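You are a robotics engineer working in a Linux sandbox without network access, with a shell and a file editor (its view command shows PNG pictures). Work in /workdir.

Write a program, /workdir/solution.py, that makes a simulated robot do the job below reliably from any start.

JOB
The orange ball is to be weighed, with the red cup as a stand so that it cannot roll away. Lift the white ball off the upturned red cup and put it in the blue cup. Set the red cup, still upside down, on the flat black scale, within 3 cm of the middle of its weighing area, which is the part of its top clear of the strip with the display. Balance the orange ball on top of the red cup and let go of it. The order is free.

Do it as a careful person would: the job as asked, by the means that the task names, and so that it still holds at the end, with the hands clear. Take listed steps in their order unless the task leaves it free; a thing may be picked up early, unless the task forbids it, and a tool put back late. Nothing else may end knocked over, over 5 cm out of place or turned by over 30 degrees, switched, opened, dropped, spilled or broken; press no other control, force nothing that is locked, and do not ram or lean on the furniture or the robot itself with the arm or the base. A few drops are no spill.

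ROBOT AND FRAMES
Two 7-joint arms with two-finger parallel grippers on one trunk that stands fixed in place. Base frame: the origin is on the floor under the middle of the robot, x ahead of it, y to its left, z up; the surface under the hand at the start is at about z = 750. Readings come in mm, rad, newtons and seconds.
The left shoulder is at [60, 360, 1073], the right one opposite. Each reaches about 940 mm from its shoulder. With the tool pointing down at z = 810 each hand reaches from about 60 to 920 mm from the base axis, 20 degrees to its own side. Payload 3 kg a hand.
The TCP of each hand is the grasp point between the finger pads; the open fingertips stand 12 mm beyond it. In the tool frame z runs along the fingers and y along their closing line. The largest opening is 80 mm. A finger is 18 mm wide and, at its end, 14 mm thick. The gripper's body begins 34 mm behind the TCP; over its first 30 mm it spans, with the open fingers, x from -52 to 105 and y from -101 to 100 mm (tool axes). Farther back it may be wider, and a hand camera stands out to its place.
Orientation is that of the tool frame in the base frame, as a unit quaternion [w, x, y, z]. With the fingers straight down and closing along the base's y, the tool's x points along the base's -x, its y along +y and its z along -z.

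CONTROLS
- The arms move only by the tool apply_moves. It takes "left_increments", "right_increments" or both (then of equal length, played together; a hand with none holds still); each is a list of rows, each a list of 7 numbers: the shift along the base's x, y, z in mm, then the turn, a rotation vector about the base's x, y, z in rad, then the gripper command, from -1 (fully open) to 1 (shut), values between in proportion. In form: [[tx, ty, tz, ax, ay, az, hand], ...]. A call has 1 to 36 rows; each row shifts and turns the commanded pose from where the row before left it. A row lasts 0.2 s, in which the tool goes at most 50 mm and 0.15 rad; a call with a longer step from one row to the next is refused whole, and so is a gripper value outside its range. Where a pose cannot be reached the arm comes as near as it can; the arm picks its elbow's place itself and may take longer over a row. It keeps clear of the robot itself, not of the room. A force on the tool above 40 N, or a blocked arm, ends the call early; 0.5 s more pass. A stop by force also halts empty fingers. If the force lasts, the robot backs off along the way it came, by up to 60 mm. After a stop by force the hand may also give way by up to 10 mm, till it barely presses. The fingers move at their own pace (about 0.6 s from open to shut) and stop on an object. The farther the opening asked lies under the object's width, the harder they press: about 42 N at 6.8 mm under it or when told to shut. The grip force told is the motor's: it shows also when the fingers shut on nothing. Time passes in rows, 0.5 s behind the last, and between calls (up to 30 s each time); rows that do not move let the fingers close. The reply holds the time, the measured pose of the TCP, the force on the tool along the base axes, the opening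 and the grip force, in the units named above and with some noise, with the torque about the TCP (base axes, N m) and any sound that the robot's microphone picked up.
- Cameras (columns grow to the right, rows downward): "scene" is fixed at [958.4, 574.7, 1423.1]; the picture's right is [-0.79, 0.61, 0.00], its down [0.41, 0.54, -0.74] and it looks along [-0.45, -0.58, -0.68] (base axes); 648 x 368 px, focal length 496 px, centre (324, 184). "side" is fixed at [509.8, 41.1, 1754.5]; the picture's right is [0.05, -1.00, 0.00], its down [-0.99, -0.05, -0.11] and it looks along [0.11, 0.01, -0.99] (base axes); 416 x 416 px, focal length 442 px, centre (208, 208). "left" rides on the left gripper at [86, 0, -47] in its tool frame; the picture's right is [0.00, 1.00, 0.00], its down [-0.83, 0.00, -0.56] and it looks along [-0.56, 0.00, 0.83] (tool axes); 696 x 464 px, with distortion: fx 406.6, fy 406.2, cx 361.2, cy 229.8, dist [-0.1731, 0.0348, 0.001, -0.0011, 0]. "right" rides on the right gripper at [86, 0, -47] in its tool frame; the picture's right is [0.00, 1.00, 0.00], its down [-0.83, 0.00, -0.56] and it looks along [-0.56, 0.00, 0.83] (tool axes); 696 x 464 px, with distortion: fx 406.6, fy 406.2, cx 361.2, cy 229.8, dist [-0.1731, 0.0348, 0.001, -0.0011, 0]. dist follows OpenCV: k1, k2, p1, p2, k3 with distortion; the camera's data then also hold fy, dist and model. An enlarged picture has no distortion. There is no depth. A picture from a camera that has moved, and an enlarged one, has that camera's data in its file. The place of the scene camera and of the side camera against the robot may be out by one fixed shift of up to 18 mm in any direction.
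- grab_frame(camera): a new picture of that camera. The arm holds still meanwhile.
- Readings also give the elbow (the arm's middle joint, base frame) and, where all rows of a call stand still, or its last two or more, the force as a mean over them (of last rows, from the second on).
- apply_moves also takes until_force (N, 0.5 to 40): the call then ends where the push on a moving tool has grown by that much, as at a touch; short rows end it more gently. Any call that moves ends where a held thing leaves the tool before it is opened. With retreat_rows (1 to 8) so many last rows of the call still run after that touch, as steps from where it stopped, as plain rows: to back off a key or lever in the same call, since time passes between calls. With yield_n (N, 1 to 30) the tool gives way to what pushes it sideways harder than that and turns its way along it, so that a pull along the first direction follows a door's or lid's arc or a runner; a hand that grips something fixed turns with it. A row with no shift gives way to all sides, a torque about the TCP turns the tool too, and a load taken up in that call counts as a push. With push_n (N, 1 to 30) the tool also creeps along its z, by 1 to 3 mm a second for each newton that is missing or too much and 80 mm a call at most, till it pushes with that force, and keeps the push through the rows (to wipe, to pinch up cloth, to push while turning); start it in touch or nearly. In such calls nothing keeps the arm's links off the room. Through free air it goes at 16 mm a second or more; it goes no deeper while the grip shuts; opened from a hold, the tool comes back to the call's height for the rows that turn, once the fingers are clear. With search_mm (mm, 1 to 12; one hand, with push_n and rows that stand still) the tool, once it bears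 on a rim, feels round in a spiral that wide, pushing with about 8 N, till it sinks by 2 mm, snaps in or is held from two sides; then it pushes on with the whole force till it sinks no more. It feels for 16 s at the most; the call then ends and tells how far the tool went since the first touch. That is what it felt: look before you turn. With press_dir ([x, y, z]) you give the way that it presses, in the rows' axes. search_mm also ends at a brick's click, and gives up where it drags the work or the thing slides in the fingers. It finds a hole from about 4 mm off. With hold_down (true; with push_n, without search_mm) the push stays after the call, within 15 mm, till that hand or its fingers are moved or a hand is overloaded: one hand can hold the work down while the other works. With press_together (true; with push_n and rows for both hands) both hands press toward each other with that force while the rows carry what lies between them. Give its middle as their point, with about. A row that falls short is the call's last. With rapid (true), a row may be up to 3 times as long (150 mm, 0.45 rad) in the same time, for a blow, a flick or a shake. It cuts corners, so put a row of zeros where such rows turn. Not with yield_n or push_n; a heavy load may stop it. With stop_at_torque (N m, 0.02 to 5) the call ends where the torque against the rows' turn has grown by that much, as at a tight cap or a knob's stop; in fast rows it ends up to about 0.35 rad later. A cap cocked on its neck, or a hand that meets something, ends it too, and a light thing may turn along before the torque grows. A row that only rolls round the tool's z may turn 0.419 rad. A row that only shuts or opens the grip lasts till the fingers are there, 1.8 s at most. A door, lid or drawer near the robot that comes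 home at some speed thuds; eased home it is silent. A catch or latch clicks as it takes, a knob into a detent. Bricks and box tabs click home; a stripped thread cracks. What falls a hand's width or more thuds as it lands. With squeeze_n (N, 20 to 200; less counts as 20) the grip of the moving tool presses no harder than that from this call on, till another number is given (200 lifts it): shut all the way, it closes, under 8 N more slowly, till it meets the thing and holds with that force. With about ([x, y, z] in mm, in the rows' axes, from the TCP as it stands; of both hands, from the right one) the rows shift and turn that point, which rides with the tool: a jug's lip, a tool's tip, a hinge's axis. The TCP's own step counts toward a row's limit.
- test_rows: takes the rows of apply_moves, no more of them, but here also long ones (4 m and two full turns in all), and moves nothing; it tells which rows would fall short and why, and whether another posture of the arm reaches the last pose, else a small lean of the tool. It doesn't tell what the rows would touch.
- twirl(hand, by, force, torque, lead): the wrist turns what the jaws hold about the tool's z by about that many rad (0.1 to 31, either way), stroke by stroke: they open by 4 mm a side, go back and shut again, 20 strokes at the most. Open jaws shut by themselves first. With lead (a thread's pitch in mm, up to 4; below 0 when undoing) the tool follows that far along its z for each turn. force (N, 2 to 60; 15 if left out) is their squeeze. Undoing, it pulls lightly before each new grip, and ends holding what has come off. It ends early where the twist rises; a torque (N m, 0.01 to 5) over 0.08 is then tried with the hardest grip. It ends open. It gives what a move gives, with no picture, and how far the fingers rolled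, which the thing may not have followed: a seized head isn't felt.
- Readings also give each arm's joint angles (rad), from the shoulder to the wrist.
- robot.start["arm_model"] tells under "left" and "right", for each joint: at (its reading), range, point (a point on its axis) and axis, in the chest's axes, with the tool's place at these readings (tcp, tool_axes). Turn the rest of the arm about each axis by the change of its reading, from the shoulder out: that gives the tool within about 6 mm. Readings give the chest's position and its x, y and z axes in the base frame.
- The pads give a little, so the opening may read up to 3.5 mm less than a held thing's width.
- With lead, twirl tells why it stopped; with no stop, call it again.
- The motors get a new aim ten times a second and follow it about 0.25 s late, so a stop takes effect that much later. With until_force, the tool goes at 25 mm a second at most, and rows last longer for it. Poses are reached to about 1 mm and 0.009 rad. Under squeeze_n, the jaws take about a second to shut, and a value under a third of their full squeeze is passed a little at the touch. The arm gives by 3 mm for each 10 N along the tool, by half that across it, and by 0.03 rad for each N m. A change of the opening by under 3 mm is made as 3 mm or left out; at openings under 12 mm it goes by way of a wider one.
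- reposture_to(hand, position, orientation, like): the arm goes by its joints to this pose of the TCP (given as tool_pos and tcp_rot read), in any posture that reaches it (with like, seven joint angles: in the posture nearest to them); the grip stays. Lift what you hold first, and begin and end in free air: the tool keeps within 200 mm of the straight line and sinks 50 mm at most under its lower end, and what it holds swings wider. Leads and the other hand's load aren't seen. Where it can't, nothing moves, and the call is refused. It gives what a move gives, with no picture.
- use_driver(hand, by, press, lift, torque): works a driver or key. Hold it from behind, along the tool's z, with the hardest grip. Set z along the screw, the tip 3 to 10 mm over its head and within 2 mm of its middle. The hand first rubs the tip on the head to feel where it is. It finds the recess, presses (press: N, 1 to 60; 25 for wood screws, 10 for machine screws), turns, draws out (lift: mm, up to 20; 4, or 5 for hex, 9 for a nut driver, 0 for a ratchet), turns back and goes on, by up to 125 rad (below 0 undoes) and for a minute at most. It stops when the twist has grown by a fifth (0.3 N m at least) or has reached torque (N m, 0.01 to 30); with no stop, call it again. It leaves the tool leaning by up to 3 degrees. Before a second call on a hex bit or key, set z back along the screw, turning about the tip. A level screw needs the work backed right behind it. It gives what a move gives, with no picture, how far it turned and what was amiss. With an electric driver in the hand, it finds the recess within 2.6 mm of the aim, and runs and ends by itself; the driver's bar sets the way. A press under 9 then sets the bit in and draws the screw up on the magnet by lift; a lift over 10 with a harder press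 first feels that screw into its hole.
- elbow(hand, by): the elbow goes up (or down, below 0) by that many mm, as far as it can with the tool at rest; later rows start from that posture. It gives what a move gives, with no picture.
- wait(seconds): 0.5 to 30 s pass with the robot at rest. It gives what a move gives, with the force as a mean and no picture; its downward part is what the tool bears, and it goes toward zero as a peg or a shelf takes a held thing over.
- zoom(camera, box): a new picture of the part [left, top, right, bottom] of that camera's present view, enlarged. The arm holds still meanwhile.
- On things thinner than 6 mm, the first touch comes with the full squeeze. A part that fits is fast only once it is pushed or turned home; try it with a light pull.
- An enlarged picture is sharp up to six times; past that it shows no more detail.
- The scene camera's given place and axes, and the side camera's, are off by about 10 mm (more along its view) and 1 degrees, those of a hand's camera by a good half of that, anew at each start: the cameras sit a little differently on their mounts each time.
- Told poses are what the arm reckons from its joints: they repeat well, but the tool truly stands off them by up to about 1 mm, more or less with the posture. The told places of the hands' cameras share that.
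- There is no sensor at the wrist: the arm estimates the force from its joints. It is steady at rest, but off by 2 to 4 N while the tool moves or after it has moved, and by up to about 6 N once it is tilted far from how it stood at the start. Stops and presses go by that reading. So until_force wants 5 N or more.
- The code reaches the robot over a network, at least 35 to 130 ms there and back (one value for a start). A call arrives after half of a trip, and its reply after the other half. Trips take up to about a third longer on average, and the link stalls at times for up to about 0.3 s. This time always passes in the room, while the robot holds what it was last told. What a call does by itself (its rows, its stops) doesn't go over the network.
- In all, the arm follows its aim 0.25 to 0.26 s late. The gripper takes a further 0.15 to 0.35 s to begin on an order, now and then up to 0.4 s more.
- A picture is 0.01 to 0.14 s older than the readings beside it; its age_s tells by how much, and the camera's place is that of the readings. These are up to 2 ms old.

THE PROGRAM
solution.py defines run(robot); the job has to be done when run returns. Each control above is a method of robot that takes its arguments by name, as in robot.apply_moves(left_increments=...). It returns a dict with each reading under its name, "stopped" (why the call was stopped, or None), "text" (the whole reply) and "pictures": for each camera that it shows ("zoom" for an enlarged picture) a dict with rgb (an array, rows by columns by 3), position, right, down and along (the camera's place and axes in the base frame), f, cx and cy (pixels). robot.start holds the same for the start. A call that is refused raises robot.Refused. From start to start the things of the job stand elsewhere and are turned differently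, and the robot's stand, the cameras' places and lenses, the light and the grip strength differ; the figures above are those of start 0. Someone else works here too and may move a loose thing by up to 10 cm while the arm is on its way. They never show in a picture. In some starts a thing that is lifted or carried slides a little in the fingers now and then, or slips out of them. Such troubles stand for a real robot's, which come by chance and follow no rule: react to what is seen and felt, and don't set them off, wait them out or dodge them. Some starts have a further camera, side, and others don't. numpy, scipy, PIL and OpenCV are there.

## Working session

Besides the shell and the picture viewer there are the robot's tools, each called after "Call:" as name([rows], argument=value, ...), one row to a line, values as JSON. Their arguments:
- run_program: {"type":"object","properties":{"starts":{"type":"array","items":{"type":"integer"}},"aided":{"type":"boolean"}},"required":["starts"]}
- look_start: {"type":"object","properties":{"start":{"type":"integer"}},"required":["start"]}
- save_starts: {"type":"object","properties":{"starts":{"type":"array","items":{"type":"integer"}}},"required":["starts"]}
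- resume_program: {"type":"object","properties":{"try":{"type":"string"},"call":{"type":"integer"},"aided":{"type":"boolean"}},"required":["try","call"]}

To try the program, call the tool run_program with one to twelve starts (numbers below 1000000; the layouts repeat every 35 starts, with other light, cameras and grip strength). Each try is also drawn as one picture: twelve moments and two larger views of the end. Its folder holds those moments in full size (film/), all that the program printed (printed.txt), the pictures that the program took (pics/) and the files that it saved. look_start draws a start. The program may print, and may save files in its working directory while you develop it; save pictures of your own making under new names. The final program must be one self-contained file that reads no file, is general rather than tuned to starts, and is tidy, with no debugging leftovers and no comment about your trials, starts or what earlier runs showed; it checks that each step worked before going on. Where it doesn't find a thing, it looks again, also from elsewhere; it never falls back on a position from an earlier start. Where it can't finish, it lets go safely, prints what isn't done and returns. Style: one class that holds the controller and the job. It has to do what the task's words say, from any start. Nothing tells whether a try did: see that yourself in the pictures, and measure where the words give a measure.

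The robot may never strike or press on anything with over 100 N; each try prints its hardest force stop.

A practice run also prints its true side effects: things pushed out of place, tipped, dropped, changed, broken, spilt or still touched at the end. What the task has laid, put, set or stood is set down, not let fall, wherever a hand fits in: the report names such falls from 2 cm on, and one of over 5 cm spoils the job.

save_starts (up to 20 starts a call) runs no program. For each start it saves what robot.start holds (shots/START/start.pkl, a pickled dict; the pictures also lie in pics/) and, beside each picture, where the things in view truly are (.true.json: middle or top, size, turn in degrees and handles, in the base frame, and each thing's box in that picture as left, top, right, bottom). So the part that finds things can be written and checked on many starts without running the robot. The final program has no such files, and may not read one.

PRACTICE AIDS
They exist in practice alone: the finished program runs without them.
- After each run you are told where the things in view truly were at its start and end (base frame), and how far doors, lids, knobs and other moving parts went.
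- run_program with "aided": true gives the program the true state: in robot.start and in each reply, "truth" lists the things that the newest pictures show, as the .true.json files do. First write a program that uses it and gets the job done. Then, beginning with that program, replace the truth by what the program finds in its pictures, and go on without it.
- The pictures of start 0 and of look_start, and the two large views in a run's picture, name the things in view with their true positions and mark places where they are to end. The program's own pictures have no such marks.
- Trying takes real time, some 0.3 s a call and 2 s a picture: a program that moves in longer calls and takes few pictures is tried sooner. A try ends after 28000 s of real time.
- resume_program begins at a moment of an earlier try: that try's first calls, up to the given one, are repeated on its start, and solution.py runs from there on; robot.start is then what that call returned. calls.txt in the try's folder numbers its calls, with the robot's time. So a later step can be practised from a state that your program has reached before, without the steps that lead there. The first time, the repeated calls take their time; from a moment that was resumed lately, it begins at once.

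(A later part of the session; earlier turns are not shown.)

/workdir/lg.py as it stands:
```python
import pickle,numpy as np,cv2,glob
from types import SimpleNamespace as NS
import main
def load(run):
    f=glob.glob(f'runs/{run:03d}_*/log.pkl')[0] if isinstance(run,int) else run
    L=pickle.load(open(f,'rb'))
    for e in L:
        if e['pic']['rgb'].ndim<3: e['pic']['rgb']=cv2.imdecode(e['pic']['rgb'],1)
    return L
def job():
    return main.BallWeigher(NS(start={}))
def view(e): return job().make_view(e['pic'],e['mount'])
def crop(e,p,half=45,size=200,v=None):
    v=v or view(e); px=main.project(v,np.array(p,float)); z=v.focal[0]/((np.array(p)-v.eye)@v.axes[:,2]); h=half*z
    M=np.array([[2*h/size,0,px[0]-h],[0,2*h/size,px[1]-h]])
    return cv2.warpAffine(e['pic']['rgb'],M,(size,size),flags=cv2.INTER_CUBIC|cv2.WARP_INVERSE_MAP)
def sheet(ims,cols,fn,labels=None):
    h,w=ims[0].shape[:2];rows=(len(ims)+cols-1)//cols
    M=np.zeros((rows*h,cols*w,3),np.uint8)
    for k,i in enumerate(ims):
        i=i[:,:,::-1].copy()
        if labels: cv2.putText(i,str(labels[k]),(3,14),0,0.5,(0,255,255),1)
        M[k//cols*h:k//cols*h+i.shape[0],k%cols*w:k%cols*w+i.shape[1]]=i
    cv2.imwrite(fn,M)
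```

Call:
run_program(starts=[1,2,11,12,14,27], aided=true)

```text
start 1: the program ran to its end; ended at 218 s after 143 calls; force stops 0; side effects: none; picture: runs/006_start1/film.png
truly, at the start (base frame, mm): table tennis ball middle [637.0, 270.0, 816.0], turned -90.0 degrees; small plastic cup middle [676.0, 92.0, 772.0], turned -169.0 degrees; small plastic cup middle [637.0, 270.0, 774.0], turned -90.0 degrees; bench scale pan top [628.0, -260.0, 768.0], turned -90.0 degrees; table tennis ball middle [615.0, 5.0, 774.0], turned -90.0 degrees; upturned red cup top [637.0, 270.0, 796.0], turned -90.0 degrees; top left parts cabinet drawer middle [887.0, -240.0, 998.0], slid to 0.0 (shut 0.0, open 125.0); bench scale middle [610.0, -260.0, 759.0], turned -90.0 degrees; yellow link wire middle [631.0, 356.0, 755.0]; top second parts cabinet drawer middle [887.0, -337.0, 998.0], slid to 0.0 (shut 0.0, open 125.0); motor shaft middle [689.0, 401.0, 778.0], turned to -0.0 degrees (shut 0.0, open 360.0); white return wire middle [639.0, 377.0, 754.0]; aa battery middle [889.0, -338.0, 988.0], turned 0.0 degrees; bench scale tare button middle [524.0, -315.0, 769.0], slid to -0.0 (shut 0.0, open 2.0); second left parts cabinet drawer middle [887.0, -240.0, 925.0], slid to 0.0 (shut 0.0, open 125.0); table tennis ball middle [598.0, -80.0, 774.0], turned -90.0 degrees
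truly, at the end (base frame, mm): table tennis ball middle [676.0, 92.0, 772.0], turned -90.0 degrees; small plastic cup middle [676.0, 92.0, 772.0], turned -169.0 degrees; small plastic cup middle [630.0, -261.0, 790.0], turned -45.0 degrees; bench scale pan top [628.0, -260.0, 768.0], turned -90.0 degrees; table tennis ball middle [630.0, -262.0, 832.0], turned -150.0 degrees; upturned red cup top [630.0, -261.0, 812.0], turned -45.0 degrees; cleaning cloth middle [350.0, -468.0, 753.0], its own corners [[242.0, -377.0, 756.0], [257.0, -575.0, 754.0], [456.0, -559.0, 753.0], [441.0, -360.0, 753.0]], 100% lying open; battery tester spring contact middle [558.0, -423.0, 775.0], slid to -0.0 (shut 0.0, open 4.0); bench scale tare button middle [524.0, -315.0, 769.0], slid to -0.0 (shut 0.0, open 2.0); battery tester slider middle [558.0, -491.0, 779.0], slid to -0.0 (shut 0.0, open 12.0); battery tester middle [580.0, -460.0, 767.0], turned -90.0 degrees; taped wire joint middle [591.0, 446.0, 755.0], turned -104.0 degrees; barrel power jack middle [596.0, 479.0, 760.0], turned -124.0 degrees; yellow link wire middle [631.0, 356.0, 755.0]; red spare wire middle [630.0, 484.0, 759.0]; white return wire middle [639.0, 377.0, 754.0]
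truly, parts that move: top left parts cabinet drawer slides from 0 (shut) to 125 (open) mm: 0 at the start, 0 to 0 on the way, 0 at the end; top second parts cabinet drawer slides from 0 (shut) to 125 (open) mm: 0 at the start, 0 to 0 on the way, 0 at the end; motor shaft turns from 0 (shut) to 360 (open) degrees: -0 at the start, -0 to -0 on the way, -0 at the end; bench scale tare button slides from 0 (shut) to 2 (open) mm: -0 at the start, -0 to -0 on the way, -0 at the end; second left parts cabinet drawer slides from 0 (shut) to 125 (open) mm: 0 at the start, 0 to 0 on the way, 0 at the end; battery tester spring contact slides from 0 (shut) to 4 (open) mm: -0 at the start, -0 to -0 on the way, -0 at the end; battery tester slider slides from 0 (shut) to 12 (open) mm: -0 at the start, -0 to -0 on the way, -0 at the end; tool box clasp turns from 0 (shut) to 80 (open) degrees: 0 at the start, 0 to 0 on the way, 0 at the end
Done: the white ball in the blue cup
Done: the red cup upside down in the middle of the scale
Done: the orange ball on top of the red cup
cpu 22 pics 52

start 2: the program ran to its end; ended at 238 s after 149 calls; force stops 0; side effects: none; picture: runs/006_start2/film.png
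truly, at the start (base frame, mm): table tennis ball middle [687.0, 270.0, 816.0], turned -90.0 degrees; small plastic cup middle [655.0, 96.0, 772.0], turned 28.0 degrees; small plastic cup middle [687.0, 270.0, 774.0], turned -90.0 degrees; bench scale pan top [678.0, -260.0, 768.0], turned -90.0 degrees; table tennis ball middle [665.0, 5.0, 774.0], turned -90.0 degrees; upturned red cup top [687.0, 270.0, 796.0], turned -90.0 degrees; table tennis ball middle [648.0, -80.0, 774.0], turned -90.0 degrees; ball tray middle [660.0, -40.0, 764.0], turned -90.0 degrees; taped wire joint middle [641.0, 446.0, 755.0], turned -104.0 degrees; barrel power plug middle [620.0, 497.0, 761.0], turned -124.0 degrees; yellow link wire middle [681.0, 356.0, 755.0]; barrel power jack middle [646.0, 479.0, 760.0], turned -124.0 degrees; white return wire middle [689.0, 377.0, 754.0]; bench scale middle [660.0, -260.0, 759.0], turned -90.0 degrees; bench scale tare button middle [574.0, -315.0, 769.0], slid to -0.0 (shut 0.0, open 2.0); red spare wire middle [680.0, 484.0, 759.0]
truly, at the end (base frame, mm): table tennis ball middle [655.0, 96.0, 771.0], turned -89.0 degrees; small plastic cup middle [655.0, 96.0, 772.0], turned 28.0 degrees; small plastic cup middle [676.0, -260.0, 790.0], turned -90.0 degrees; bench scale pan top [678.0, -260.0, 768.0], turned -90.0 degrees; table tennis ball middle [676.0, -260.0, 832.0], turned -30.0 degrees; upturned red cup top [676.0, -260.0, 812.0], turned -90.0 degrees; cleaning cloth middle [400.0, -468.0, 753.0], its own corners [[292.0, -377.0, 756.0], [307.0, -575.0, 754.0], [506.0, -559.0, 753.0], [491.0, -360.0, 753.0]], 100% lying open; bench scale tare button middle [574.0, -315.0, 769.0], slid to -0.0 (shut 0.0, open 2.0); battery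 tester slider middle [608.0, -491.0, 779.0], slid to -0.0 (shut 0.0, open 12.0); battery tester middle [630.0, -460.0, 767.0], turned -90.0 degrees; barrel power plug middle [620.0, 497.0, 761.0], turned -124.0 degrees; taped wire joint middle [641.0, 446.0, 755.0], turned -104.0 degrees; barrel power jack middle [646.0, 479.0, 760.0], turned -124.0 degrees; yellow link wire middle [681.0, 356.0, 755.0]; red spare wire middle [680.0, 484.0, 759.0]; bench scale middle [660.0, -260.0, 759.0], turned -90.0 degrees
truly, parts that move: bench scale tare button slides from 0 (shut) to 2 (open) mm: -0 at the start, -0 to -0 on the way, -0 at the end; battery tester slider slides from 0 (shut) to 12 (open) mm: -0 at the start, -0 to -0 on the way, -0 at the end; motor shaft turns from 0 (shut) to 360 (open) degrees: -0 at the start, -0 to -0 on the way, -0 at the end; tool box clasp turns from 0 (shut) to 80 (open) degrees: 0 at the start, 0 to 0 on the way, 0 at the end; tool box handle turns from 0 (shut) to 90 (open) degrees: -0 at the start, -0 to -0 on the way, -0 at the end; tool box lid turns from 0 (shut) to 100 (open) degrees: -0 at the start, -0 to -0 on the way, -0 at the end; second left parts cabinet drawer slides from 0 (shut) to 125 (open) mm: 0 at the start, 0 to 0 on the way, 0 at the end; third left parts cabinet drawer slides from 0 (shut) to 125 (open) mm: 0 at the start, 0 to 0 on the way, 0 at the end
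Done: the white ball in the blue cup
Done: the red cup upside down in the middle of the scale
Done: the orange ball on top of the red cup
cpu 20 pics 47

start 11: the program ran to its end; ended at 249 s after 155 calls; force stops 0; side effects: none; picture: runs/006_start11/film.png
truly, at the start (base frame, mm): table tennis ball middle [687.0, 320.0, 816.0], turned -90.0 degrees; small plastic cup middle [869.0, 161.0, 772.0], turned 66.0 degrees; small plastic cup middle [687.0, 320.0, 774.0], turned -90.0 degrees; bench scale pan top [678.0, -210.0, 768.0], turned -90.0 degrees; table tennis ball middle [665.0, 55.0, 774.0], turned -90.0 degrees; upturned red cup top [687.0, 320.0, 796.0], turned -90.0 degrees; bench scale tare button middle [574.0, -265.0, 769.0], slid to -0.0 (shut 0.0, open 2.0); bench scale middle [660.0, -210.0, 759.0], turned -90.0 degrees; table tennis ball middle [648.0, -30.0, 774.0], turned -90.0 degrees; taped wire joint middle [641.0, 496.0, 755.0], turned -104.0 degrees; yellow link wire middle [681.0, 406.0, 755.0]; barrel power plug middle [620.0, 547.0, 761.0], turned -124.0 degrees; spare wire connector middle [643.0, 511.0, 753.0], turned -148.0 degrees; barrel power jack middle [646.0, 529.0, 760.0], turned -124.0 degrees; white return wire middle [689.0, 427.0, 754.0]; red spare wire middle [680.0, 534.0, 759.0]
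truly, at the end (base frame, mm): table tennis ball middle [869.0, 160.0, 771.0], turned -164.0 degrees; small plastic cup middle [869.0, 160.0, 772.0], turned 66.0 degrees; small plastic cup middle [677.0, -211.0, 790.0], turned -90.0 degrees; bench scale pan top [678.0, -210.0, 768.0], turned -90.0 degrees; table tennis ball middle [678.0, -211.0, 832.0], turned -30.0 degrees; upturned red cup top [677.0, -211.0, 812.0], turned -90.0 degrees; cleaning cloth middle [400.0, -418.0, 753.0], its own corners [[292.0, -327.0, 756.0], [307.0, -526.0, 754.0], [506.0, -509.0, 753.0], [491.0, -310.0, 753.0]], 100% lying open; battery tester slider middle [608.0, -441.0, 779.0], slid to -0.0 (shut 0.0, open 12.0); battery tester spring contact middle [608.0, -373.0, 775.0], slid to -0.0 (shut 0.0, open 4.0); bench scale tare button middle [574.0, -265.0, 769.0], slid to -0.0 (shut 0.0, open 2.0); battery tester middle [630.0, -410.0, 767.0], turned -90.0 degrees; barrel power plug middle [620.0, 547.0, 761.0], turned -124.0 degrees; taped wire joint middle [641.0, 496.0, 755.0], turned -104.0 degrees; barrel power jack middle [646.0, 529.0, 760.0], turned -124.0 degrees; yellow link wire middle [681.0, 406.0, 755.0]; white return wire middle [689.0, 427.0, 754.0]
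truly, parts that move: bench scale tare button slides from 0 (shut) to 2 (open) mm: -0 at the start, -0 to -0 on the way, -0 at the end; battery tester slider slides from 0 (shut) to 12 (open) mm: -0 at the start, -0 to -0 on the way, -0 at the end; motor shaft turns from 0 (shut) to 360 (open) degrees: -0 at the start, -0 to -0 on the way, -0 at the end; tool box clasp turns from 0 (shut) to 80 (open) degrees: 0 at the start, 0 to 0 on the way, 0 at the end; tool box handle turns from 0 (shut) to 90 (open) degrees: -0 at the start, -0 to -0 on the way, -0 at the end; tool box lid turns from 0 (shut) to 100 (open) degrees: -0 at the start, -0 to -0 on the way, -0 at the end; second left parts cabinet drawer slides from 0 (shut) to 125 (open) mm: 0 at the start, 0 to 0 on the way, 0 at the end; third left parts cabinet drawer slides from 0 (shut) to 125 (open) mm: 0 at the start, 0 to 0 on the way, 0 at the end
Done: the white ball in the blue cup
Done: the red cup upside down in the middle of the scale
Done: the orange ball on top of the red cup
cpu 21 pics 52

start 12: the program ran to its end; ended at 220 s after 132 calls; force stops 0; side effects: none; picture: runs/006_start12/film.png
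truly, at the start (base frame, mm): table tennis ball middle [737.0, 220.0, 816.0], turned -90.0 degrees; small plastic cup middle [862.0, 60.0, 772.0], turned -58.0 degrees; small plastic cup middle [737.0, 220.0, 774.0], turned -90.0 degrees; bench scale pan top [728.0, -310.0, 768.0], turned -90.0 degrees; table tennis ball middle [715.0, -45.0, 774.0], turned -90.0 degrees; upturned red cup top [737.0, 220.0, 796.0], turned -90.0 degrees; yellow link wire middle [731.0, 306.0, 755.0]; taped wire joint middle [691.0, 396.0, 755.0], turned -104.0 degrees; white return wire middle [739.0, 327.0, 754.0]; spare wire connector middle [693.0, 411.0, 753.0], turned -148.0 degrees; barrel power plug middle [670.0, 447.0, 761.0], turned -124.0 degrees; barrel power jack middle [696.0, 429.0, 760.0], turned -124.0 degrees; motor shaft middle [789.0, 351.0, 778.0], turned to -0.0 degrees (shut 0.0, open 360.0); red spare wire middle [730.0, 434.0, 759.0]; brown extension wire middle [735.0, 431.0, 760.0]; orange extension wire middle [734.0, 433.0, 760.0]
truly, at the end (base frame, mm): table tennis ball middle [862.0, 59.0, 773.0], turned -101.0 degrees; small plastic cup middle [862.0, 59.0, 772.0], turned -58.0 degrees; small plastic cup middle [732.0, -309.0, 790.0], turned -90.0 degrees; bench scale pan top [728.0, -310.0, 768.0], turned -90.0 degrees; table tennis ball middle [732.0, -310.0, 832.0], turned -30.0 degrees; upturned red cup top [732.0, -309.0, 812.0], turned -90.0 degrees; cleaning cloth middle [450.0, -518.0, 753.0], its own corners [[342.0, -427.0, 756.0], [357.0, -626.0, 754.0], [556.0, -609.0, 753.0], [541.0, -410.0, 753.0]], 100% lying open; bench scale tare button middle [624.0, -365.0, 769.0], slid to -0.0 (shut 0.0, open 2.0); battery tester spring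 contact middle [658.0, -473.0, 775.0], slid to -0.0 (shut 0.0, open 4.0); battery tester slider middle [658.0, -541.0, 779.0], slid to -0.0 (shut 0.0, open 12.0); taped wire joint middle [691.0, 396.0, 755.0], turned -104.0 degrees; barrel power jack middle [696.0, 429.0, 760.0], turned -124.0 degrees; battery tester middle [680.0, -510.0, 767.0], turned -90.0 degrees; bench scale middle [710.0, -310.0, 759.0], turned -90.0 degrees; yellow link wire middle [731.0, 306.0, 755.0]; white return wire middle [739.0, 327.0, 754.0]
truly, parts that move: motor shaft turns from 0 (shut) to 360 (open) degrees: -0 at the start, -0 to -0 on the way, -0 at the end; bench scale tare button slides from 0 (shut) to 2 (open) mm: -0 at the start, -0 to -0 on the way, -0 at the end; battery tester slider slides from 0 (shut) to 12 (open) mm: -0 at the start, -0 to -0 on the way, -0 at the end; tool box clasp turns from 0 (shut) to 80 (open) degrees: 0 at the start, 0 to 0 on the way, 0 at the end; tool box handle turns from 0 (shut) to 90 (open) degrees: -0 at the start, -0 to -0 on the way, -0 at the end; tool box lid turns from 0 (shut) to 100 (open) degrees: -0 at the start, -0 to -0 on the way, -0 at the end; second left parts cabinet drawer slides from 0 (shut) to 125 (open) mm: 0 at the start, 0 to 0 on the way, 0 at the end; third left parts cabinet drawer slides from 0 (shut) to 125 (open) mm: 0 at the start, 0 to 0 on the way, 0 at the end
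Done: the white ball in the blue cup
Done: the red cup upside down in the middle of the scale
Done: the orange ball on top of the red cup
cpu 19 pics 43

start 14: the program ran to its end; ended at 222 s after 135 calls; force stops 0; side effects: none; picture: runs/006_start14/film.png
truly, at the start (base frame, mm): table tennis ball middle [737.0, 320.0, 816.0], turned -90.0 degrees; small plastic cup middle [862.0, 160.0, 772.0], turned 23.0 degrees; small plastic cup middle [737.0, 320.0, 774.0], turned -90.0 degrees; bench scale pan top [728.0, -210.0, 768.0], turned -90.0 degrees; table tennis ball middle [715.0, 55.0, 774.0], turned -90.0 degrees; upturned red cup top [737.0, 320.0, 796.0], turned -90.0 degrees; bench scale tare button middle [624.0, -265.0, 769.0], slid to -0.0 (shut 0.0, open 2.0); bench scale middle [710.0, -210.0, 759.0], turned -90.0 degrees; table tennis ball middle [698.0, -30.0, 774.0], turned -90.0 degrees; battery tester spring contact middle [658.0, -373.0, 775.0], slid to -0.0 (shut 0.0, open 4.0); ball tray middle [710.0, 10.0, 764.0], turned -90.0 degrees; taped wire joint middle [691.0, 496.0, 755.0], turned -104.0 degrees; barrel power plug middle [670.0, 547.0, 761.0], turned -124.0 degrees; yellow link wire middle [731.0, 406.0, 755.0]; barrel power jack middle [696.0, 529.0, 760.0], turned -124.0 degrees; white return wire middle [739.0, 427.0, 754.0]
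truly, at the end (base frame, mm): table tennis ball middle [862.0, 160.0, 772.0], turned -88.0 degrees; small plastic cup middle [862.0, 160.0, 772.0], turned 23.0 degrees; small plastic cup middle [726.0, -213.0, 790.0], turned -90.0 degrees; bench scale pan top [728.0, -210.0, 768.0], turned -90.0 degrees; table tennis ball middle [726.0, -213.0, 832.0], turned -30.0 degrees; upturned red cup top [726.0, -213.0, 812.0], turned -90.0 degrees; cleaning cloth middle [450.0, -418.0, 753.0], its own corners [[342.0, -327.0, 756.0], [357.0, -526.0, 754.0], [556.0, -509.0, 753.0], [541.0, -310.0, 753.0]], 100% lying open; battery tester slider middle [658.0, -441.0, 779.0], slid to -0.0 (shut 0.0, open 12.0); battery tester spring contact middle [658.0, -373.0, 775.0], slid to -0.0 (shut 0.0, open 4.0); bench scale tare button middle [624.0, -265.0, 769.0], slid to -0.0 (shut 0.0, open 2.0); battery tester middle [680.0, -410.0, 767.0], turned -90.0 degrees; barrel power plug middle [670.0, 547.0, 761.0], turned -124.0 degrees; taped wire joint middle [691.0, 496.0, 755.0], turned -104.0 degrees; barrel power jack middle [696.0, 529.0, 760.0], turned -124.0 degrees; yellow link wire middle [731.0, 406.0, 755.0]; white return wire middle [739.0, 427.0, 754.0]
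truly, parts that move: bench scale tare button slides from 0 (shut) to 2 (open) mm: -0 at the start, -0 to -0 on the way, -0 at the end; battery tester spring contact slides from 0 (shut) to 4 (open) mm: -0 at the start, -0 to -0 on the way, -0 at the end; battery tester slider slides from 0 (shut) to 12 (open) mm: -0 at the start, -0 to -0 on the way, -0 at the end; motor shaft turns from 0 (shut) to 360 (open) degrees: -0 at the start, -0 to -0 on the way, -0 at the end; tool box clasp turns from 0 (shut) to 80 (open) degrees: 0 at the start, 0 to 0 on the way, 0 at the end; tool box handle turns from 0 (shut) to 90 (open) degrees: -0 at the start, -0 to -0 on the way, -0 at the end; tool box lid turns from 0 (shut) to 100 (open) degrees: -0 at the start, -0 to -0 on the way, -0 at the end; top left parts cabinet drawer slides from 0 (shut) to 125 (open) mm: 0 at the start, 0 to 0 on the way, 0 at the end
Done: the white ball in the blue cup
Done: the red cup upside down in the middle of the scale
Done: the orange ball on top of the red cup
cpu 18 pics 43

start 27: the program ran to its end; ended at 223 s after 136 calls; force stops 0; side effects: none; picture: runs/006_start27/film.png
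truly, at the start (base frame, mm): table tennis ball middle [737.0, 320.0, 816.0], turned -90.0 degrees; small plastic cup middle [881.0, 166.0, 772.0], turned 13.0 degrees; small plastic cup middle [737.0, 320.0, 774.0], turned -90.0 degrees; bench scale pan top [728.0, -210.0, 768.0], turned -90.0 degrees; table tennis ball middle [715.0, 55.0, 774.0], turned -90.0 degrees; upturned red cup top [737.0, 320.0, 796.0], turned -90.0 degrees; taped wire joint middle [691.0, 496.0, 755.0], turned -104.0 degrees; yellow link wire middle [731.0, 406.0, 755.0]; barrel power plug middle [670.0, 547.0, 761.0], turned -124.0 degrees; white return wire middle [739.0, 427.0, 754.0]; barrel power jack middle [696.0, 529.0, 760.0], turned -124.0 degrees; motor shaft middle [789.0, 451.0, 778.0], turned to -0.0 degrees (shut 0.0, open 360.0); red spare wire middle [730.0, 534.0, 759.0]; brown extension wire middle [735.0, 531.0, 760.0]; orange extension wire middle [734.0, 533.0, 760.0]; three-wire connector middle [799.0, 352.0, 753.0], turned -18.0 degrees
truly, at the end (base frame, mm): table tennis ball middle [881.0, 166.0, 771.0], turned -92.0 degrees; small plastic cup middle [881.0, 166.0, 772.0], turned 13.0 degrees; small plastic cup middle [729.0, -209.0, 790.0], turned -90.0 degrees; bench scale pan top [728.0, -210.0, 768.0], turned -90.0 degrees; table tennis ball middle [729.0, -210.0, 832.0], turned -29.0 degrees; upturned red cup top [729.0, -209.0, 812.0], turned -90.0 degrees; cleaning cloth middle [450.0, -418.0, 753.0], its own corners [[342.0, -327.0, 756.0], [357.0, -526.0, 754.0], [556.0, -509.0, 753.0], [541.0, -310.0, 753.0]], 100% lying open; battery tester slider middle [658.0, -441.0, 779.0], slid to -0.0 (shut 0.0, open 12.0); bench scale tare button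 middle [624.0, -265.0, 769.0], slid to -0.0 (shut 0.0, open 2.0); battery tester middle [680.0, -410.0, 767.0], turned -90.0 degrees; barrel power plug middle [670.0, 547.0, 761.0], turned -124.0 degrees; taped wire joint middle [691.0, 496.0, 755.0], turned -104.0 degrees; barrel power jack middle [696.0, 529.0, 760.0], turned -124.0 degrees; yellow link wire middle [731.0, 406.0, 755.0]; white return wire middle [739.0, 427.0, 754.0]
truly, parts that move: motor shaft turns from 0 (shut) to 360 (open) degrees: -0 at the start, -0 to -0 on the way, -0 at the end; battery tester slider slides from 0 (shut) to 12 (open) mm: -0 at the start, -0 to -0 on the way, -0 at the end; bench scale tare button slides from 0 (shut) to 2 (open) mm: -0 at the start, -0 to -0 on the way, -0 at the end; tool box clasp turns from 0 (shut) to 80 (open) degrees: 0 at the start, 0 to 0 on the way, 0 at the end; tool box handle turns from 0 (shut) to 90 (open) degrees: -0 at the start, -0 to -0 on the way, -0 at the end; tool box lid turns from 0 (shut) to 100 (open) degrees: -0 at the start, -0 to -0 on the way, -0 at the end; top left parts cabinet drawer slides from 0 (shut) to 125 (open) mm: 0 at the start, 0 to 0 on the way, 0 at the end; second left parts cabinet drawer slides from 0 (shut) to 125 (open) mm: 0 at the start, 0 to 0 on the way, 0 at the end
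Done: the white ball in the blue cup
Done: the red cup upside down in the middle of the scale
Done: the orange ball on top of the red cup
cpu 18 pics 43
```

```bash
cd /workdir; for d in runs/006_*; do echo == $d; grep -E 'MOVED|FAILED|FORCE|!!|False|lower|CAL|grip|EXTRA' $d/diag.txt | grep -v 'force on the tool changed' | cut -c1-170; done | head -150; grep held runs/006_start1/diag.txt | head -30
```

```text
== runs/006_start1
   4.5 look#0 l [440,180,1080] rce[1.2,2.3,-1.0] bce[3.2,3.6,-3.9] gce[59,-179,-7]!![735,-87,743] obe[7,1,-9] gbe[5,2,-8] wbe[3.8,2.9,-4.0]
   7.1 look#1 l [560,274,1013] rce[2.6,2.7,-1.9] bce[5,2,-6] gce[57,-178,-5]!![733,-86,745] obe[6,0,-9] wbe[3.8,2.4,-3.9]
  16.0 look#4 l [646,338,952] rce[3.6,-0.4,-1.4] bce[3.7,0.1,-3.4] obe[5,-6,-9] gbe[4,-0,-6] wbe[65,87,-5]!![680,92,769]
  16.0   MOVED white ball [641,273,812] -> [680,92,769]
  23.1   MOVED white ball [680,92,769] -> [641,272,813]
  33.8 look#11 l [646,337,953] rce[3.6,0.0,-1.0] bce[4.0,-0.1,-3.4] obe[4,-5,-7] gbe[4,0,-5] wbe[65,87,-5]!![680,92,769]
  33.8   MOVED white ball [641,273,813] -> [680,92,769]
  55.6 CAL left True 6 [-1.4,-2.8,-5.8] [-0.005,-0.003,-0.004] [614.4,4.9,773.6] -0.004 max 0.35
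  77.4 CAL right True 6 [-5.0,0.9,-3.0] [-0.001,0.009,0.003] [598.1,-79.5,773.7] -0.006 max 0.62
  99.2 lower left [636.3,269.3,819.2] short 0.4 [1.3, -1.4, 3.5] plan [-0,0] [9,57,77]
 105.8 grip [0.2,0.0,2.9] -> [0.6,0.2,3.1] e[-1.3,0.4,0.2]
 109.4 lower left [675.7,91.9,809.7] short 0.6 [0.8, -0.1, 4.4] plan [-0,0] [20,48,49]
 139.0 lower right [636.5,270.3,781.9] short 0.7 [-2.5, -0.7, 1.9] plan [45,32] [4,48,54]
 154.0 lower right [630.1,-262.2,788.3] short 9.0 [-1.2, -0.3, 2.4] plan [90,32] [14,20,122]
 185.5 lower right [615.0,6.1,775.9] short 0.4 [1.4, -1.1, -0.2] plan [60,0] [5,14,17]
 193.7 grip [-0.2,0.0,2.9] -> [0.7,1.4,2.7] e[-0.1,1.7,-0.6]
 197.3 lower right [630.9,-261.6,834.0] short 0.3 [0.1, -0.5, 1.4] plan [-0,0] [54,72,96]
 213.2 look#50 r [503,-262,1037] sse[2.4,-1.9,0.0] rce[-0.8,-0.1,1.2] bce[-1.8,-2.3,-0.3] gce[4,3,-5] obe[11,2,-12]!![641,-260,820] gbe[1.8,1.2,-4.8] wbe[-1.8,-2.3,-0.3]
== runs/006_start11
   4.8 look#0 l [440,180,1080] rce[-2.7,3.2,0.1] bce[2,6,-1] gce[-85,-199,-3]!![784,-38,747] obe[4,1,-5] gbe[3.0,0.9,-3.9] wbe[-4.9,2.2,2.4]
   7.7 look#1 l [601,323,1020] rce[-1.3,1.2,-0.9] bce[3.9,1.9,-3.2] gce[-85,-202,-4]!![784,-41,746] obe[4,-3,-7] wbe[-2.9,1.1,1.2]
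  19.9 look#5 l [621,359,935] rce[-3.5,1.0,1.6] bce[7,-2,-5] gce[-84,-206,-5]!![785,-45,745] obe[2.7,-4.0,-4.7] wbe[-3.0,0.6,0.3]
  21.9 CAL left True 6 [1.8,3.0,1.9] [0.003,-0.008,0.005] [687.4,320.2,815.5] 0.002 max 0.29
  27.3 look#7 r [440,-180,1079] sse[0.5,4.9,0.0] gce[-81,-193,-6]!![788,-32,744] obe[5,7,-3] gbe[-0.2,3.3,1.3]
  43.2 CAL right True 6 [-4.6,-1.5,-3.7] [-0.000,-0.000,0.004] [648.6,-30.5,774.6] -0.005 max 0.53
  58.0 look#17 l [626,320,985] rce[0.4,0.4,-0.8] bce[-0.4,1.2,0.2] obe[2.9,-3.2,-4.9] wbe[204,107,-2]!![869,162,772]
  58.0   MOVED white ball [686,320,817] -> [869,162,772]
  70.0 picked False 56.0 0.0
  72.3 HOLDS white ball False
  79.2   MOVED white ball [869,162,772] -> [685,320,817]
  89.2 lower left [687.3,320.3,818.3] short 0.5 [-0.2, 1.6, -0.8] plan [-0,0] [10,56,144]
  97.1 grip [-0.1,0.0,2.8] -> [0.8,-0.5,3.7] e[-0.4,0.7,-0.7]
 100.9 lower left [868.9,160.5,817.1] short 0.7 [2.6, -1.3, 0.1] plan [-74,16] [15,44,69]
 127.6 lower left [687.5,320.1,780.9] short 0.3 [-0.8, 1.2, 3.1] plan [-0,0] [19,129,141]
 131.6 put False
 131.6 put False
 138.5 lower left [519.8,39.9,770.1] short 8.5 [0.0, 1.9, 1.1] plan [0,0] [18,62,74]
 148.2 HOLDS red cup False
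 170.8 lower right [520.6,39.1,779.9] short 0.6 [-0.8, -0.6, 0.9] plan [-0,0] [18,61,74]
 182.1 lower right [678.0,-211.5,788.1] short 9.7 [-0.1, -0.5, 0.2] plan [0,0] [18,36,64]
 212.4 lower right [664.8,53.9,777.1] short 1.4 [0.3, 0.0, 1.2] plan [-60,0] [6,15,28]
 221.1 grip [1.0,0.0,2.6] -> [1.2,-0.6,2.3] e[0.8,-0.5,0.4]
 224.9 lower right [678.8,-211.3,834.6] short 0.4 [-0.9, -1.0, 0.3] plan [-0,0] [55,73,97]
 243.1 look#50 r [553,-210,1037] sse[2.6,-0.6,0.0] rce[-0.4,-0.3,1.3] bce[6,7,-3] gce[3.2,2.3,-1.8] obe[11,1,-12]!![689,-210,820] gbe[1.2,1.1,-1.1] wbe[6,7,-2]
== runs/006_start12
   4.7 look#0 l [439,180,1080] rce[2,7,-0] bce[5,8,-2] gce[-25,-194,-5]!![837,-134,745] obe[9,5,-7] gbe[-12,-78,-4]!![703,-123,770] wbe[3,7,-2]
   7.8 look#1 l [659,227,1016] rce[3,8,-2] bce[5,8,-4] gce[-27,-193,-4]!![835,-133,746] obe[7,4,-8] wbe[3,7,-3]
  17.2 look#4 l [745,292,955] rce[7,4,-2] bce[8,2,-4] obe[6,11,1] gbe[-9,-82,-4]!![706,-127,770] wbe[7,3,-4]
  20.5 look#5 l [679,260,929] rce[1,6,-2] bce[5,6,-7] gce[-26,-197,-8]!![836,-137,742] obe[6,2,-9] wbe[2,6,-6]
  22.7 CAL left True 6 [-6.4,0.6,-6.9] [0.008,-0.004,-0.006] [736.2,219.9,815.5] 0.008 max 0.91
  28.8 look#7 r [440,-180,1080] sse[-5,-5,0] rce[-7,-7,-2] gce[-28,-203,-6]!![834,-143,744] obe[-2.6,-4.0,-2.1] gbe[-4.9,-4.6,0.4] wbe[-7,-6,-2]
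  46.6 CAL right True 6 [3.4,3.9,0.4] [0.002,0.002,0.005] [697.4,-130.1,774.9] -0.004 max 0.24
  71.7 lower left [735.7,220.3,819.8] short 0.5 [1.0, -1.0, 0.0] plan [-0,0] [9,58,107]
  78.9 grip [-0.1,0.0,2.9] -> [0.4,0.5,2.2] e[-1.7,0.6,0.5]
  82.7 lower left [860.1,60.5,817.0] short 0.3 [0.8, 0.0, 0.5] plan [-2,24] [33,47,59]
 110.7 lower left [735.6,220.5,782.6] short 0.5 [-0.2, 1.2, -0.5] plan [-0,0] [21,92,99]
 114.5 put False
 114.5 put False
 121.5 lower left [560.1,-59.9,770.3] short 10.0 [1.4, 0.3, 0.6] plan [0,0] [18,66,81]
 132.2 HOLDS red cup False
 146.3 lower right [561.1,-60.1,780.2] short 1.0 [1.9, 0.5, -0.2] plan [-0,0] [18,68,79]
 159.3 lower right [729.9,-309.6,787.4] short 10.0 [-0.3, 0.1, 0.0] plan [-0,0] [17,35,62]
 182.4 lower right [714.7,-44.9,777.5] short 0.8 [0.6, 0.5, -0.7] plan [-60,0] [6,16,27]
 191.1 grip [0.3,0.0,3.3] -> [0.5,1.2,1.5] e[-1.2,1.1,1.8]
 195.0 lower right [731.8,-309.8,834.8] short 0.8 [-0.1, -0.2, -0.1] plan [-0,0] [55,73,95]
== runs/006_start14
   7.7 look#1 l [650,324,1015] rce[-4.0,1.8,-0.3] bce[0.3,2.5,-3.4] gce[-30,-200,-3]!![832,-40,747] obe[0.7,-0.2,-3.8] wbe[-3.0,1.9,-1.4]
  19.6 look#5 l [672,361,932] rce[-4.2,1.9,0.2] bce[2.2,-0.4,-4.9] gce[-29,-204,-5]!![833,-44,745] obe[0.2,-1.3,-3.3] wbe[-2.4,1.4,-1.8]
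  21.6 CAL left True 6 [-1.1,1.9,1.5] [-0.008,-0.004,0.003] [738.6,319.7,815.6] -0.001 max 0.19
  26.9 look#7 r [440,-180,1081] sse[4.4,-0.5,0.0] bce[-2.0,-1.1,0.7] gce[-23,-197,-5]!![839,-37,745] obe[0.0,-2.2,0.6] gbe[3.4,-1.1,-1.0]
  44.0 CAL right True 6 [2.2,-3.0,-1.5] [0.003,-0.002,0.010] [699.2,-30.8,773.6] -0.007 max 0.32
  67.4 lower left [738.1,320.1,817.6] short 0.7 [0.2, -0.8, 1.2] plan [-0,0] [9,56,105]
  73.7 grip [-0.1,0.0,2.6] -> [0.7,0.5,4.5] e[0.1,0.4,-0.0]
  77.4 lower left [862.5,159.9,813.6] short 1.5 [0.9, 0.1, 1.9] plan [-1,16] [23,47,62]
 102.6 lower left [738.3,320.1,780.9] short 0.3 [-0.8, 0.0, 1.4] plan [-0,0] [19,90,97]
 106.0 put False
 106.0 put False
 112.7 lower left [559.9,40.0,770.0] short 8.6 [0.9, 0.9, 0.6] plan [0,0] [18,67,80]
 122.6 HOLDS red cup False
 144.7 lower right [560.6,39.6,778.7] short 0.7 [0.0, 0.8, 0.3] plan [-0,0] [17,67,80]
 155.7 lower right [726.9,-213.0,787.3] short 8.2 [-1.0, -0.1, 1.0] plan [0,0] [17,35,66]
 185.7 lower right [715.7,53.4,775.4] short 0.6 [0.3, 0.9, 1.3] plan [-60,0] [6,13,25]
 193.7 grip [-0.2,0.0,3.5] -> [0.4,-0.5,4.4] e[1.5,-0.5,-1.4]
 197.3 lower right [727.6,-212.9,835.2] short 0.6 [0.5, 1.5, 1.4] plan [-0,0] [55,73,97]
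== runs/006_start2
   5.0 look#0 l [439,180,1080] rce[4,-6,0] bce[4,-5,-1] gce[131,-194,-4]!![786,-98,746] obe[7,-7,-5] gbe[5,-7,-4] wbe[4,-6,0]
   7.9 look#1 l [609,265,1018] rce[3.9,-4.7,-1.1] bce[4,-6,-4] gce[128,-193,-3]!![783,-97,747] obe[5,-8,-6] wbe[3.2,-4.6,-0.4]
  20.5 look#5 l [622,301,932] rce[2.6,-4.6,1.4] bce[4,-6,-2] gce[131,-198,-4]!![786,-102,746] obe[4,-8,-3] wbe[3.2,-5.0,0.0]
  22.7 CAL left True 6 [3.6,-0.2,-3.3] [0.005,-0.001,-0.005] [687.8,268.8,816.1] 0.002 max 0.41
  28.2 look#7 r [440,-180,1079] sse[3,7,0] bce[1,8,4] gce[134,-176,-2]!![789,-80,748] obe[2,8,3] gbe[0,7,4]
  44.8 CAL right True 6 [-4.8,-3.0,2.2] [0.001,-0.004,-0.004] [647.7,-79.7,774.3] -0.001 max 0.29
  67.8 lower left [687.7,268.8,819.3] short 0.8 [0.1, 1.1, 1.4] plan [-0,0] [10,57,77]
  74.6 grip [0.1,0.0,2.3] -> [0.7,-0.3,2.4] e[0.3,-0.3,0.4]
  78.2 lower left [656.2,95.8,809.9] short 0.5 [-0.9, 1.2, -0.6] plan [-0,0] [23,29,48]
 103.2 lower left [687.5,269.1,782.2] short 0.6 [0.0, -0.5, 0.1] plan [-0,0] [20,53,59]
 107.0 put False
 107.0 put False
 114.0 lower left [520.3,0.1,769.7] short 9.8 [-1.5, 0.0, -0.2] plan [0,0] [17,60,80]
 124.1 HOLDS red cup False
 134.4   MOVED red cup [519,1,751] -> [555,53,751]
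 144.0 lower right [557.7,56.0,780.6] short 0.8 [-0.1, -0.6, -1.4] plan [-0,0] [19,39,41]
 157.3 lower right [674.7,-258.9,788.7] short 9.2 [-0.8, -0.3, -3.6] plan [0,0] [19,37,63]
 201.7 lower right [664.6,5.3,776.9] short 0.4 [1.5, 0.5, 1.3] plan [-60,0] [5,15,16]
 210.0 grip [0.1,0.0,2.7] -> [1.6,-0.4,1.2] e[-0.9,1.3,1.3]
 213.7 lower right [676.8,-259.2,833.8] short 0.2 [-1.5, -1.2, -1.9] plan [-0,0] [54,72,93]
== runs/006_start27
   4.7 look#0 l [440,180,1080] rce[6,-11,-1] bce[9,-10,-1] gce[-40,-217,-2]!![841,-51,748] obe[12,-10,-4]!![727,45,770] gbe[-9,-93,-1]!![706,-38,773] wbe[12,-8,-5]!![749,
   8.1 look#1 l [668,312,1012] rce[9,-6,-1] bce[9,-7,-1] gce[-43,-214,1]!![838,-48,751] obe[9,-9,-3] wbe[10,-6,-3]
  17.0 look#4 l [752,380,951] rce[2,-9,-1] bce[3,-13,-4] obe[1,-13,-2] gbe[-17,-95,1]!![698,-40,775] wbe[3,-9,-3]
  20.1 look#5 l [675,347,931] rce[8,-6,0] bce[11,-8,-0] gce[-41,-218,0]!![840,-52,750] obe[9,-8,-1] wbe[10,-5,-2]
  22.1 CAL left True 6 [2.1,-6.0,-7.2] [0.001,0.014,-0.002] [737.6,320.4,815.2] -0.000 max 0.58
  27.8 look#7 r [440,-181,1080] sse[-4.0,-4.6,0.0] gce[-43,-207,-6]!![838,-41,744] obe[-2,-6,1] gbe[0.2,-4.5,-1.5]
  44.1 CAL right True 6 [0.9,1.8,-3.1] [0.006,0.008,-0.002] [697.8,-29.7,773.8] -0.002 max 0.55
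  67.2 lower left [737.3,320.7,818.1] short 0.2 [-0.5, -0.7, 2.2] plan [-0,0] [9,56,119]
  73.5 grip [0.2,0.0,3.0] -> [-0.2,1.1,3.3] e[0.8,0.3,-1.0]
  76.8 lower left [880.3,165.5,814.8] short 1.6 [0.1, -3.2, 1.8] plan [-1,24] [15,46,59]
 102.3 lower left [737.2,320.5,781.1] short 0.8 [1.5, -2.1, 1.8] plan [-0,0] [19,108,114]
 105.6 put False
 105.6 put False
 112.4 lower left [559.8,40.0,769.3] short 8.4 [1.5, -0.2, 1.7] plan [-0,0] [17,65,78]
 122.4 HOLDS red cup False
 143.6 lower right [559.3,41.0,780.0] short 0.8 [-2.1, -0.2, 1.0] plan [-0,0] [18,67,79]
 155.7 lower right [728.9,-208.8,787.5] short 9.7 [-1.5, -1.1, 0.9] plan [0,1] [17,35,63]
 186.6 lower right [714.3,55.8,777.1] short 0.9 [-1.6, -1.4, -0.3] plan [-60,0] [6,15,28]
 194.8 grip [0.8,0.0,3.4] -> [0.3,0.1,2.5] e[-0.3,0.2,0.3]
 198.5 lower right [728.7,-209.0,835.5] short 0.8 [0.0, -0.4, -1.3] plan [-0,0] [55,73,96]
 101.4     held [636,269,819] true offset [-0.5,-0.1,3.1] 0 32.8
 103.0     held [636,269,850] true offset [-1.0,-0.2,3.6] 0 32.5
 105.8     held [674,92,855] true offset [-0.7,-0.2,3.3] 0 32.5
 107.4     held [676,92,834] true offset [-0.7,-0.1,3.2] 0 32.5
 109.4     held [676,92,810] true offset [-0.8,0.1,3.0] 0 32.5
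 141.2     held [636,271,782] true offset [3.3,-0.5,6.5] 179 38.4
 142.8     held [636,271,812] true offset [3.5,-0.0,6.2] 179 38.4
 143.8     held [636,271,840] true offset [3.4,-0.2,6.7] 179 38.4
 150.7     held [631,-262,840] true offset [3.4,0.8,6.0] 179 38.4
 151.7     held [630,-263,823] true offset [3.1,1.0,6.2] 179 38.4
 154.0     held [630,-262,797] true offset [2.7,-0.0,5.8] 180 38.4
 187.2     held [615,6,776] true offset [1.3,-0.1,1.9] 1 33.4
 188.7     held [614,6,806] true offset [0.5,0.3,1.8] 1 32.5
 189.7     held [615,6,816] true offset [1.4,0.1,2.1] 1 32.5
 193.7     held [630,-260,879] true offset [0.6,-0.3,2.1] 1 32.5
 195.3     held [631,-261,860] true offset [0.8,0.4,1.5] 1 32.5
 197.3     held [631,-262,834] true offset [1.0,-0.2,2.1] 1 32.5
```

```bash
cd /workdir && python3 -c "
from lg import *
L=load('runs/006_start1/log.pkl'); M=load('runs/006_start11/log.pkl')
ims=[crop(L[i],[676,92,780]) for i in (0,3,4,5,11)]+[crop(M[i],[869,161,780]) for i in (16,17)]
ims+=[crop(L[50],[630,-262,820]),crop(M[50],[678,-211,820])]
sheet(ims,7,'my/a.png')"; sed -n 1,45p runs/006_start1/diag.txt | cut -c1-200;  sed -n 17,40p runs/006_start11/diag.txt | cut -c1-200
```

```text
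   4.5 look#0 l [440,180,1080] rce[1.2,2.3,-1.0] bce[3.2,3.6,-3.9] gce[59,-179,-7]!![735,-87,743] obe[7,1,-9] gbe[5,2,-8] wbe[3.8,2.9,-4.0]
   7.1 look#1 l [560,274,1013] rce[2.6,2.7,-1.9] bce[5,2,-6] gce[57,-178,-5]!![733,-86,745] obe[6,0,-9] wbe[3.8,2.4,-3.9]
  10.1 look#2 l [646,208,953] rce[1.2,3.6,-1.7] wbe[1.9,4.6,-3.9]
  13.0 look#3 l [632,226,966] rce[3.5,2.9,-2.3] bce[6,3,-6] wbe[4.3,3.1,-3.8]
  16.0 look#4 l [646,338,952] rce[3.6,-0.4,-1.4] bce[3.7,0.1,-3.4] obe[5,-6,-9] gbe[4,-0,-6] wbe[65,87,-5]!![680,92,769]
  16.0   MOVED white ball [641,273,812] -> [680,92,769]
  19.1 look#5 l [614,128,886] bce[5,1,-5] gce[8,-2,-8] obe[5,0,-6] gbe[5,0,-6]
  20.7 look#6 l [668,92,880] bce[5,1,-5] gce[6,-1,-7] obe[5,1,-6]
  23.1 look#7 l [620,260,1040] rce[3.5,2.8,-2.5] bce[5,2,-6] gce[5,2,-7] wbe[3.8,2.4,-3.0]
  23.1   MOVED white ball [680,92,769] -> [641,272,813]
  24.9 look#8 l [559,273,1014] rce[2.4,2.5,-2.1] bce[5,2,-6] gce[3,3,-6] obe[5,0,-8] wbe[3.7,2.2,-4.0]
  27.9 look#9 l [645,208,952] rce[0.1,3.5,-1.5] bce[2,5,-6] wbe[1.1,4.7,-4.3]
  30.9 look#10 l [631,227,966] rce[3.6,2.8,-2.0] bce[5,3,-5] wbe[4.2,2.8,-3.2]
  33.8 look#11 l [646,337,953] rce[3.6,0.0,-1.0] bce[4.0,-0.1,-3.4] obe[4,-5,-7] gbe[4,0,-5] wbe[65,87,-5]!![680,92,769]
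  33.8   MOVED white ball [641,273,813] -> [680,92,769]
  37.0 look#12 l [614,128,886] bce[5,1,-5] gce[6,-2,-8] obe[5,0,-6] gbe[5,-0,-7]
  38.6 look#13 l [668,93,880] bce[4.9,1.7,-4.8] gce[6,-0,-6] obe[4,1,-5]
  40.6 look#14 l [600,30,1000] rce[1.6,-0.5,0.0] bce[3.9,3.1,-4.4] gce[5,2,-7] obe[4,3,-6] gbe[4,2,-7]
  42.5 look#15 l [537,7,970] rce[1.4,-0.9,-0.9] bce[3.2,2.0,-3.1] gce[6,1,-7] obe[5,2,-6] gbe[4,2,-6]
  45.6 look#16 l [625,-57,908] bce[2,6,-5] gce[3,5,-6] obe[1.6,4.9,-4.3] gbe[2,5,-5]
  48.3 look#17 l [609,-38,924] rce[2.4,-1.4,-0.4] bce[3.9,3.2,-2.9] gce[6,3,-6] obe[4.2,3.3,-4.1] gbe[5,3,-5]
  51.0 look#18 l [624,72,910] bce[4.4,-1.9,-4.1] gce[5,-3,-5] obe[5,-3,-6] gbe[5,-3,-6]
  53.7 look#19 l [555,39,885] bce[2.5,0.5,-2.9] gce[7,-1,-7] obe[4,0,-5] gbe[4,0,-6]
  55.6 look#20 l [607,6,880] bce[4.5,2.0,-3.8] obe[5,2,-5] gbe[5,1,-6]
  55.6 CAL left True 6 [-1.4,-2.8,-5.8] [-0.005,-0.003,-0.004] [614.4,4.9,773.6] -0.004 max 0.35
  62.0 look#21 r [439,-180,1080] sse[-0.6,-1.1,0.0] bce[-1.9,-1.3,-4.7] gce[3,2,-8] obe[3,2,-9] gbe[3,2,-9]
  64.5 look#22 r [519,-78,966] sse[-0.7,4.3,0.0] bce[2,3,-6] gce[5,3,-7] obe[1,3,-5] gbe[2,3,-5]
  67.6 look#23 r [605,-142,908] bce[-1,5,-6] gce[-0.2,4.8,-3.8] obe[-1,4,-5] gbe[-1,4,-5]
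  70.3 look#24 r [590,-123,924] bce[2,7,-7] gce[3,6,-5] obe[1.0,4.9,-4.8] gbe[1.4,4.9,-4.4]
  73.0 look#25 r [604,-11,910] bce[4,3,-7] gce[5,1,-6] obe[3.0,1.8,-4.8] gbe[3.0,1.4,-4.0]
  75.7 look#26 r [536,-43,887] gce[4,2,-6] obe[1,2,-6] gbe[2,2,-5]
  77.4 look#27 r [588,-77,879] bce[4,6,-8] gce[4,4,-5] obe[1.4,3.6,-5.0] gbe[1.6,3.7,-4.2]
  77.4 CAL right True 6 [-5.0,0.9,-3.0] [-0.001,0.009,0.003] [598.1,-79.5,773.7] -0.006 max 0.62
  80.1 look#28 r [440,-180,1080] sse[-2.3,0.2,0.0] bce[-1.7,-1.1,-0.6] gce[4,1,-6] obe[2.1,1.6,-5.0] gbe[3,1,-6]
  85.2 look#29 l [439,180,1080] rce[-0.5,-0.0,0.1] bce[0.7,0.7,0.1] gce[5,-2,-4] obe[3.8,-1.6,-4.4] gbe[2.9,-1.6,-3.2] wbe[-0.2,0.2,0.1]
  88.3 look#30 l [617,93,919] rce[-2.1,-2.5,1.8] bce[-0.3,0.1,0.1] gce[1.5,-1.2,-1.1] obe[0.4,-0.7,-1.6] gbe[0.3,-0.5,-0.9]
  90.6 look#31 l [577,270,986] rce[-0.9,-0.2,0.1] bce[1.0,-0.5,-1.5] obe[1.6,-2.1,-3.3] wbe[-0.8,-0.2,-0.0]
  90.6 PICK left white ball [636.2,269.8,816.0]
  94.9 look#32 l [637,271,873] rce[-1.1,-0.8,1.4] bce[-1.2,0.7,1.4] wbe[-0.7,-0.7,0.2]
  99.2 lower left [636.3,269.3,819.2] short 0.4 [1.3, -1.4, 3.5] plan [-0,0] [9,57,77]
  99.2 still#33 white ball True [([637.0, 270.0, 816.0], 0), ([637.0, 270.0, 774.0], 180)]
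 101.4     held [636,269,819] true offset [-0.5,-0.1,3.1] 0 32.8
 103.0     held [636,269,850] true offset [-1.0,-0.2,3.6] 0 32.5
 103.0 picked True 32.5 18.7
 103.0 PUT white ball blue cup None
  46.3 look#14 r [440,-178,1079] sse[-0.0,-1.2,0.0] gce[8,3,-5] obe[1.1,1.0,0.8] gbe[-1.3,-0.9,2.6]
  51.3 look#15 l [440,180,1080] rce[-0.5,0.2,0.1] bce[2.6,1.6,-1.6] gce[4.0,-1.0,-3.0] obe[5,-1,-6] gbe[3.2,-0.9,-3.8] wbe[-1.2,-0.0,0.6]
  55.5 look#16 l [812,163,918] bce[1.1,0.8,-1.2]
  58.0 look#17 l [626,320,985] rce[0.4,0.4,-0.8] bce[-0.4,1.2,0.2] obe[2.9,-3.2,-4.9] wbe[204,107,-2]!![869,162,772]
  58.0   MOVED white ball [686,320,817] -> [869,162,772]
  58.0 PICK left white ball [868.6,162.2,772.2]
  64.8 look#18 l [853,167,829] bce[-0.6,1.2,-0.1]
  67.9 look#19 l [810,162,941] bce[0.9,0.8,-1.2]
  70.0 look#20 l [741,162,1039] bce[2.4,1.0,-2.6] gce[2.3,-1.5,-3.6]
  70.0 picked False 56.0 0.0
  72.3 look#21 l [811,162,917] bce[1.1,1.2,-1.4]
  72.3 HOLDS white ball False
  72.3 look#22 l [811,162,917] bce[1.1,1.0,-1.0]
  73.6 look#23 l [809,162,940] bce[1.3,0.7,-1.2]
  75.8 look#24 l [742,162,1042] bce[2.1,0.9,-2.9] gce[2.0,-1.4,-3.5]
  79.2 look#25 l [440,179,1079] rce[-0.5,0.1,-0.1] bce[2.5,1.5,-2.0] obe[5,-1,-5] gbe[6,-3,-7] wbe[-2.1,-0.4,1.2]
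  79.2   MOVED white ball [869,162,772] -> [685,320,817]
  82.4 look#26 l [626,321,986] rce[0.7,0.5,-1.3] obe[3,-3,-5] wbe[-0.3,0.6,-0.0]
  82.4 PICK left white ball [686.7,320.6,816.0]
  84.9 look#27 l [686,321,874] rce[0.2,0.2,-0.0] wbe[0.3,0.3,-0.7]
  89.2 lower left [687.3,320.3,818.3] short 0.5 [-0.2, 1.6, -0.8] plan [-0,0] [10,56,144]
  89.2 still#28 white ball True [([687.0, 320.0, 816.0], 0), ([687.0, 320.0, 774.0], 180)]
  91.9     held [687,320,818] true offset [0.1,0.2,2.1] 0 32.6
  93.5     held [687,320,848] true offset [0.2,-0.2,1.9] 0 32.3
```

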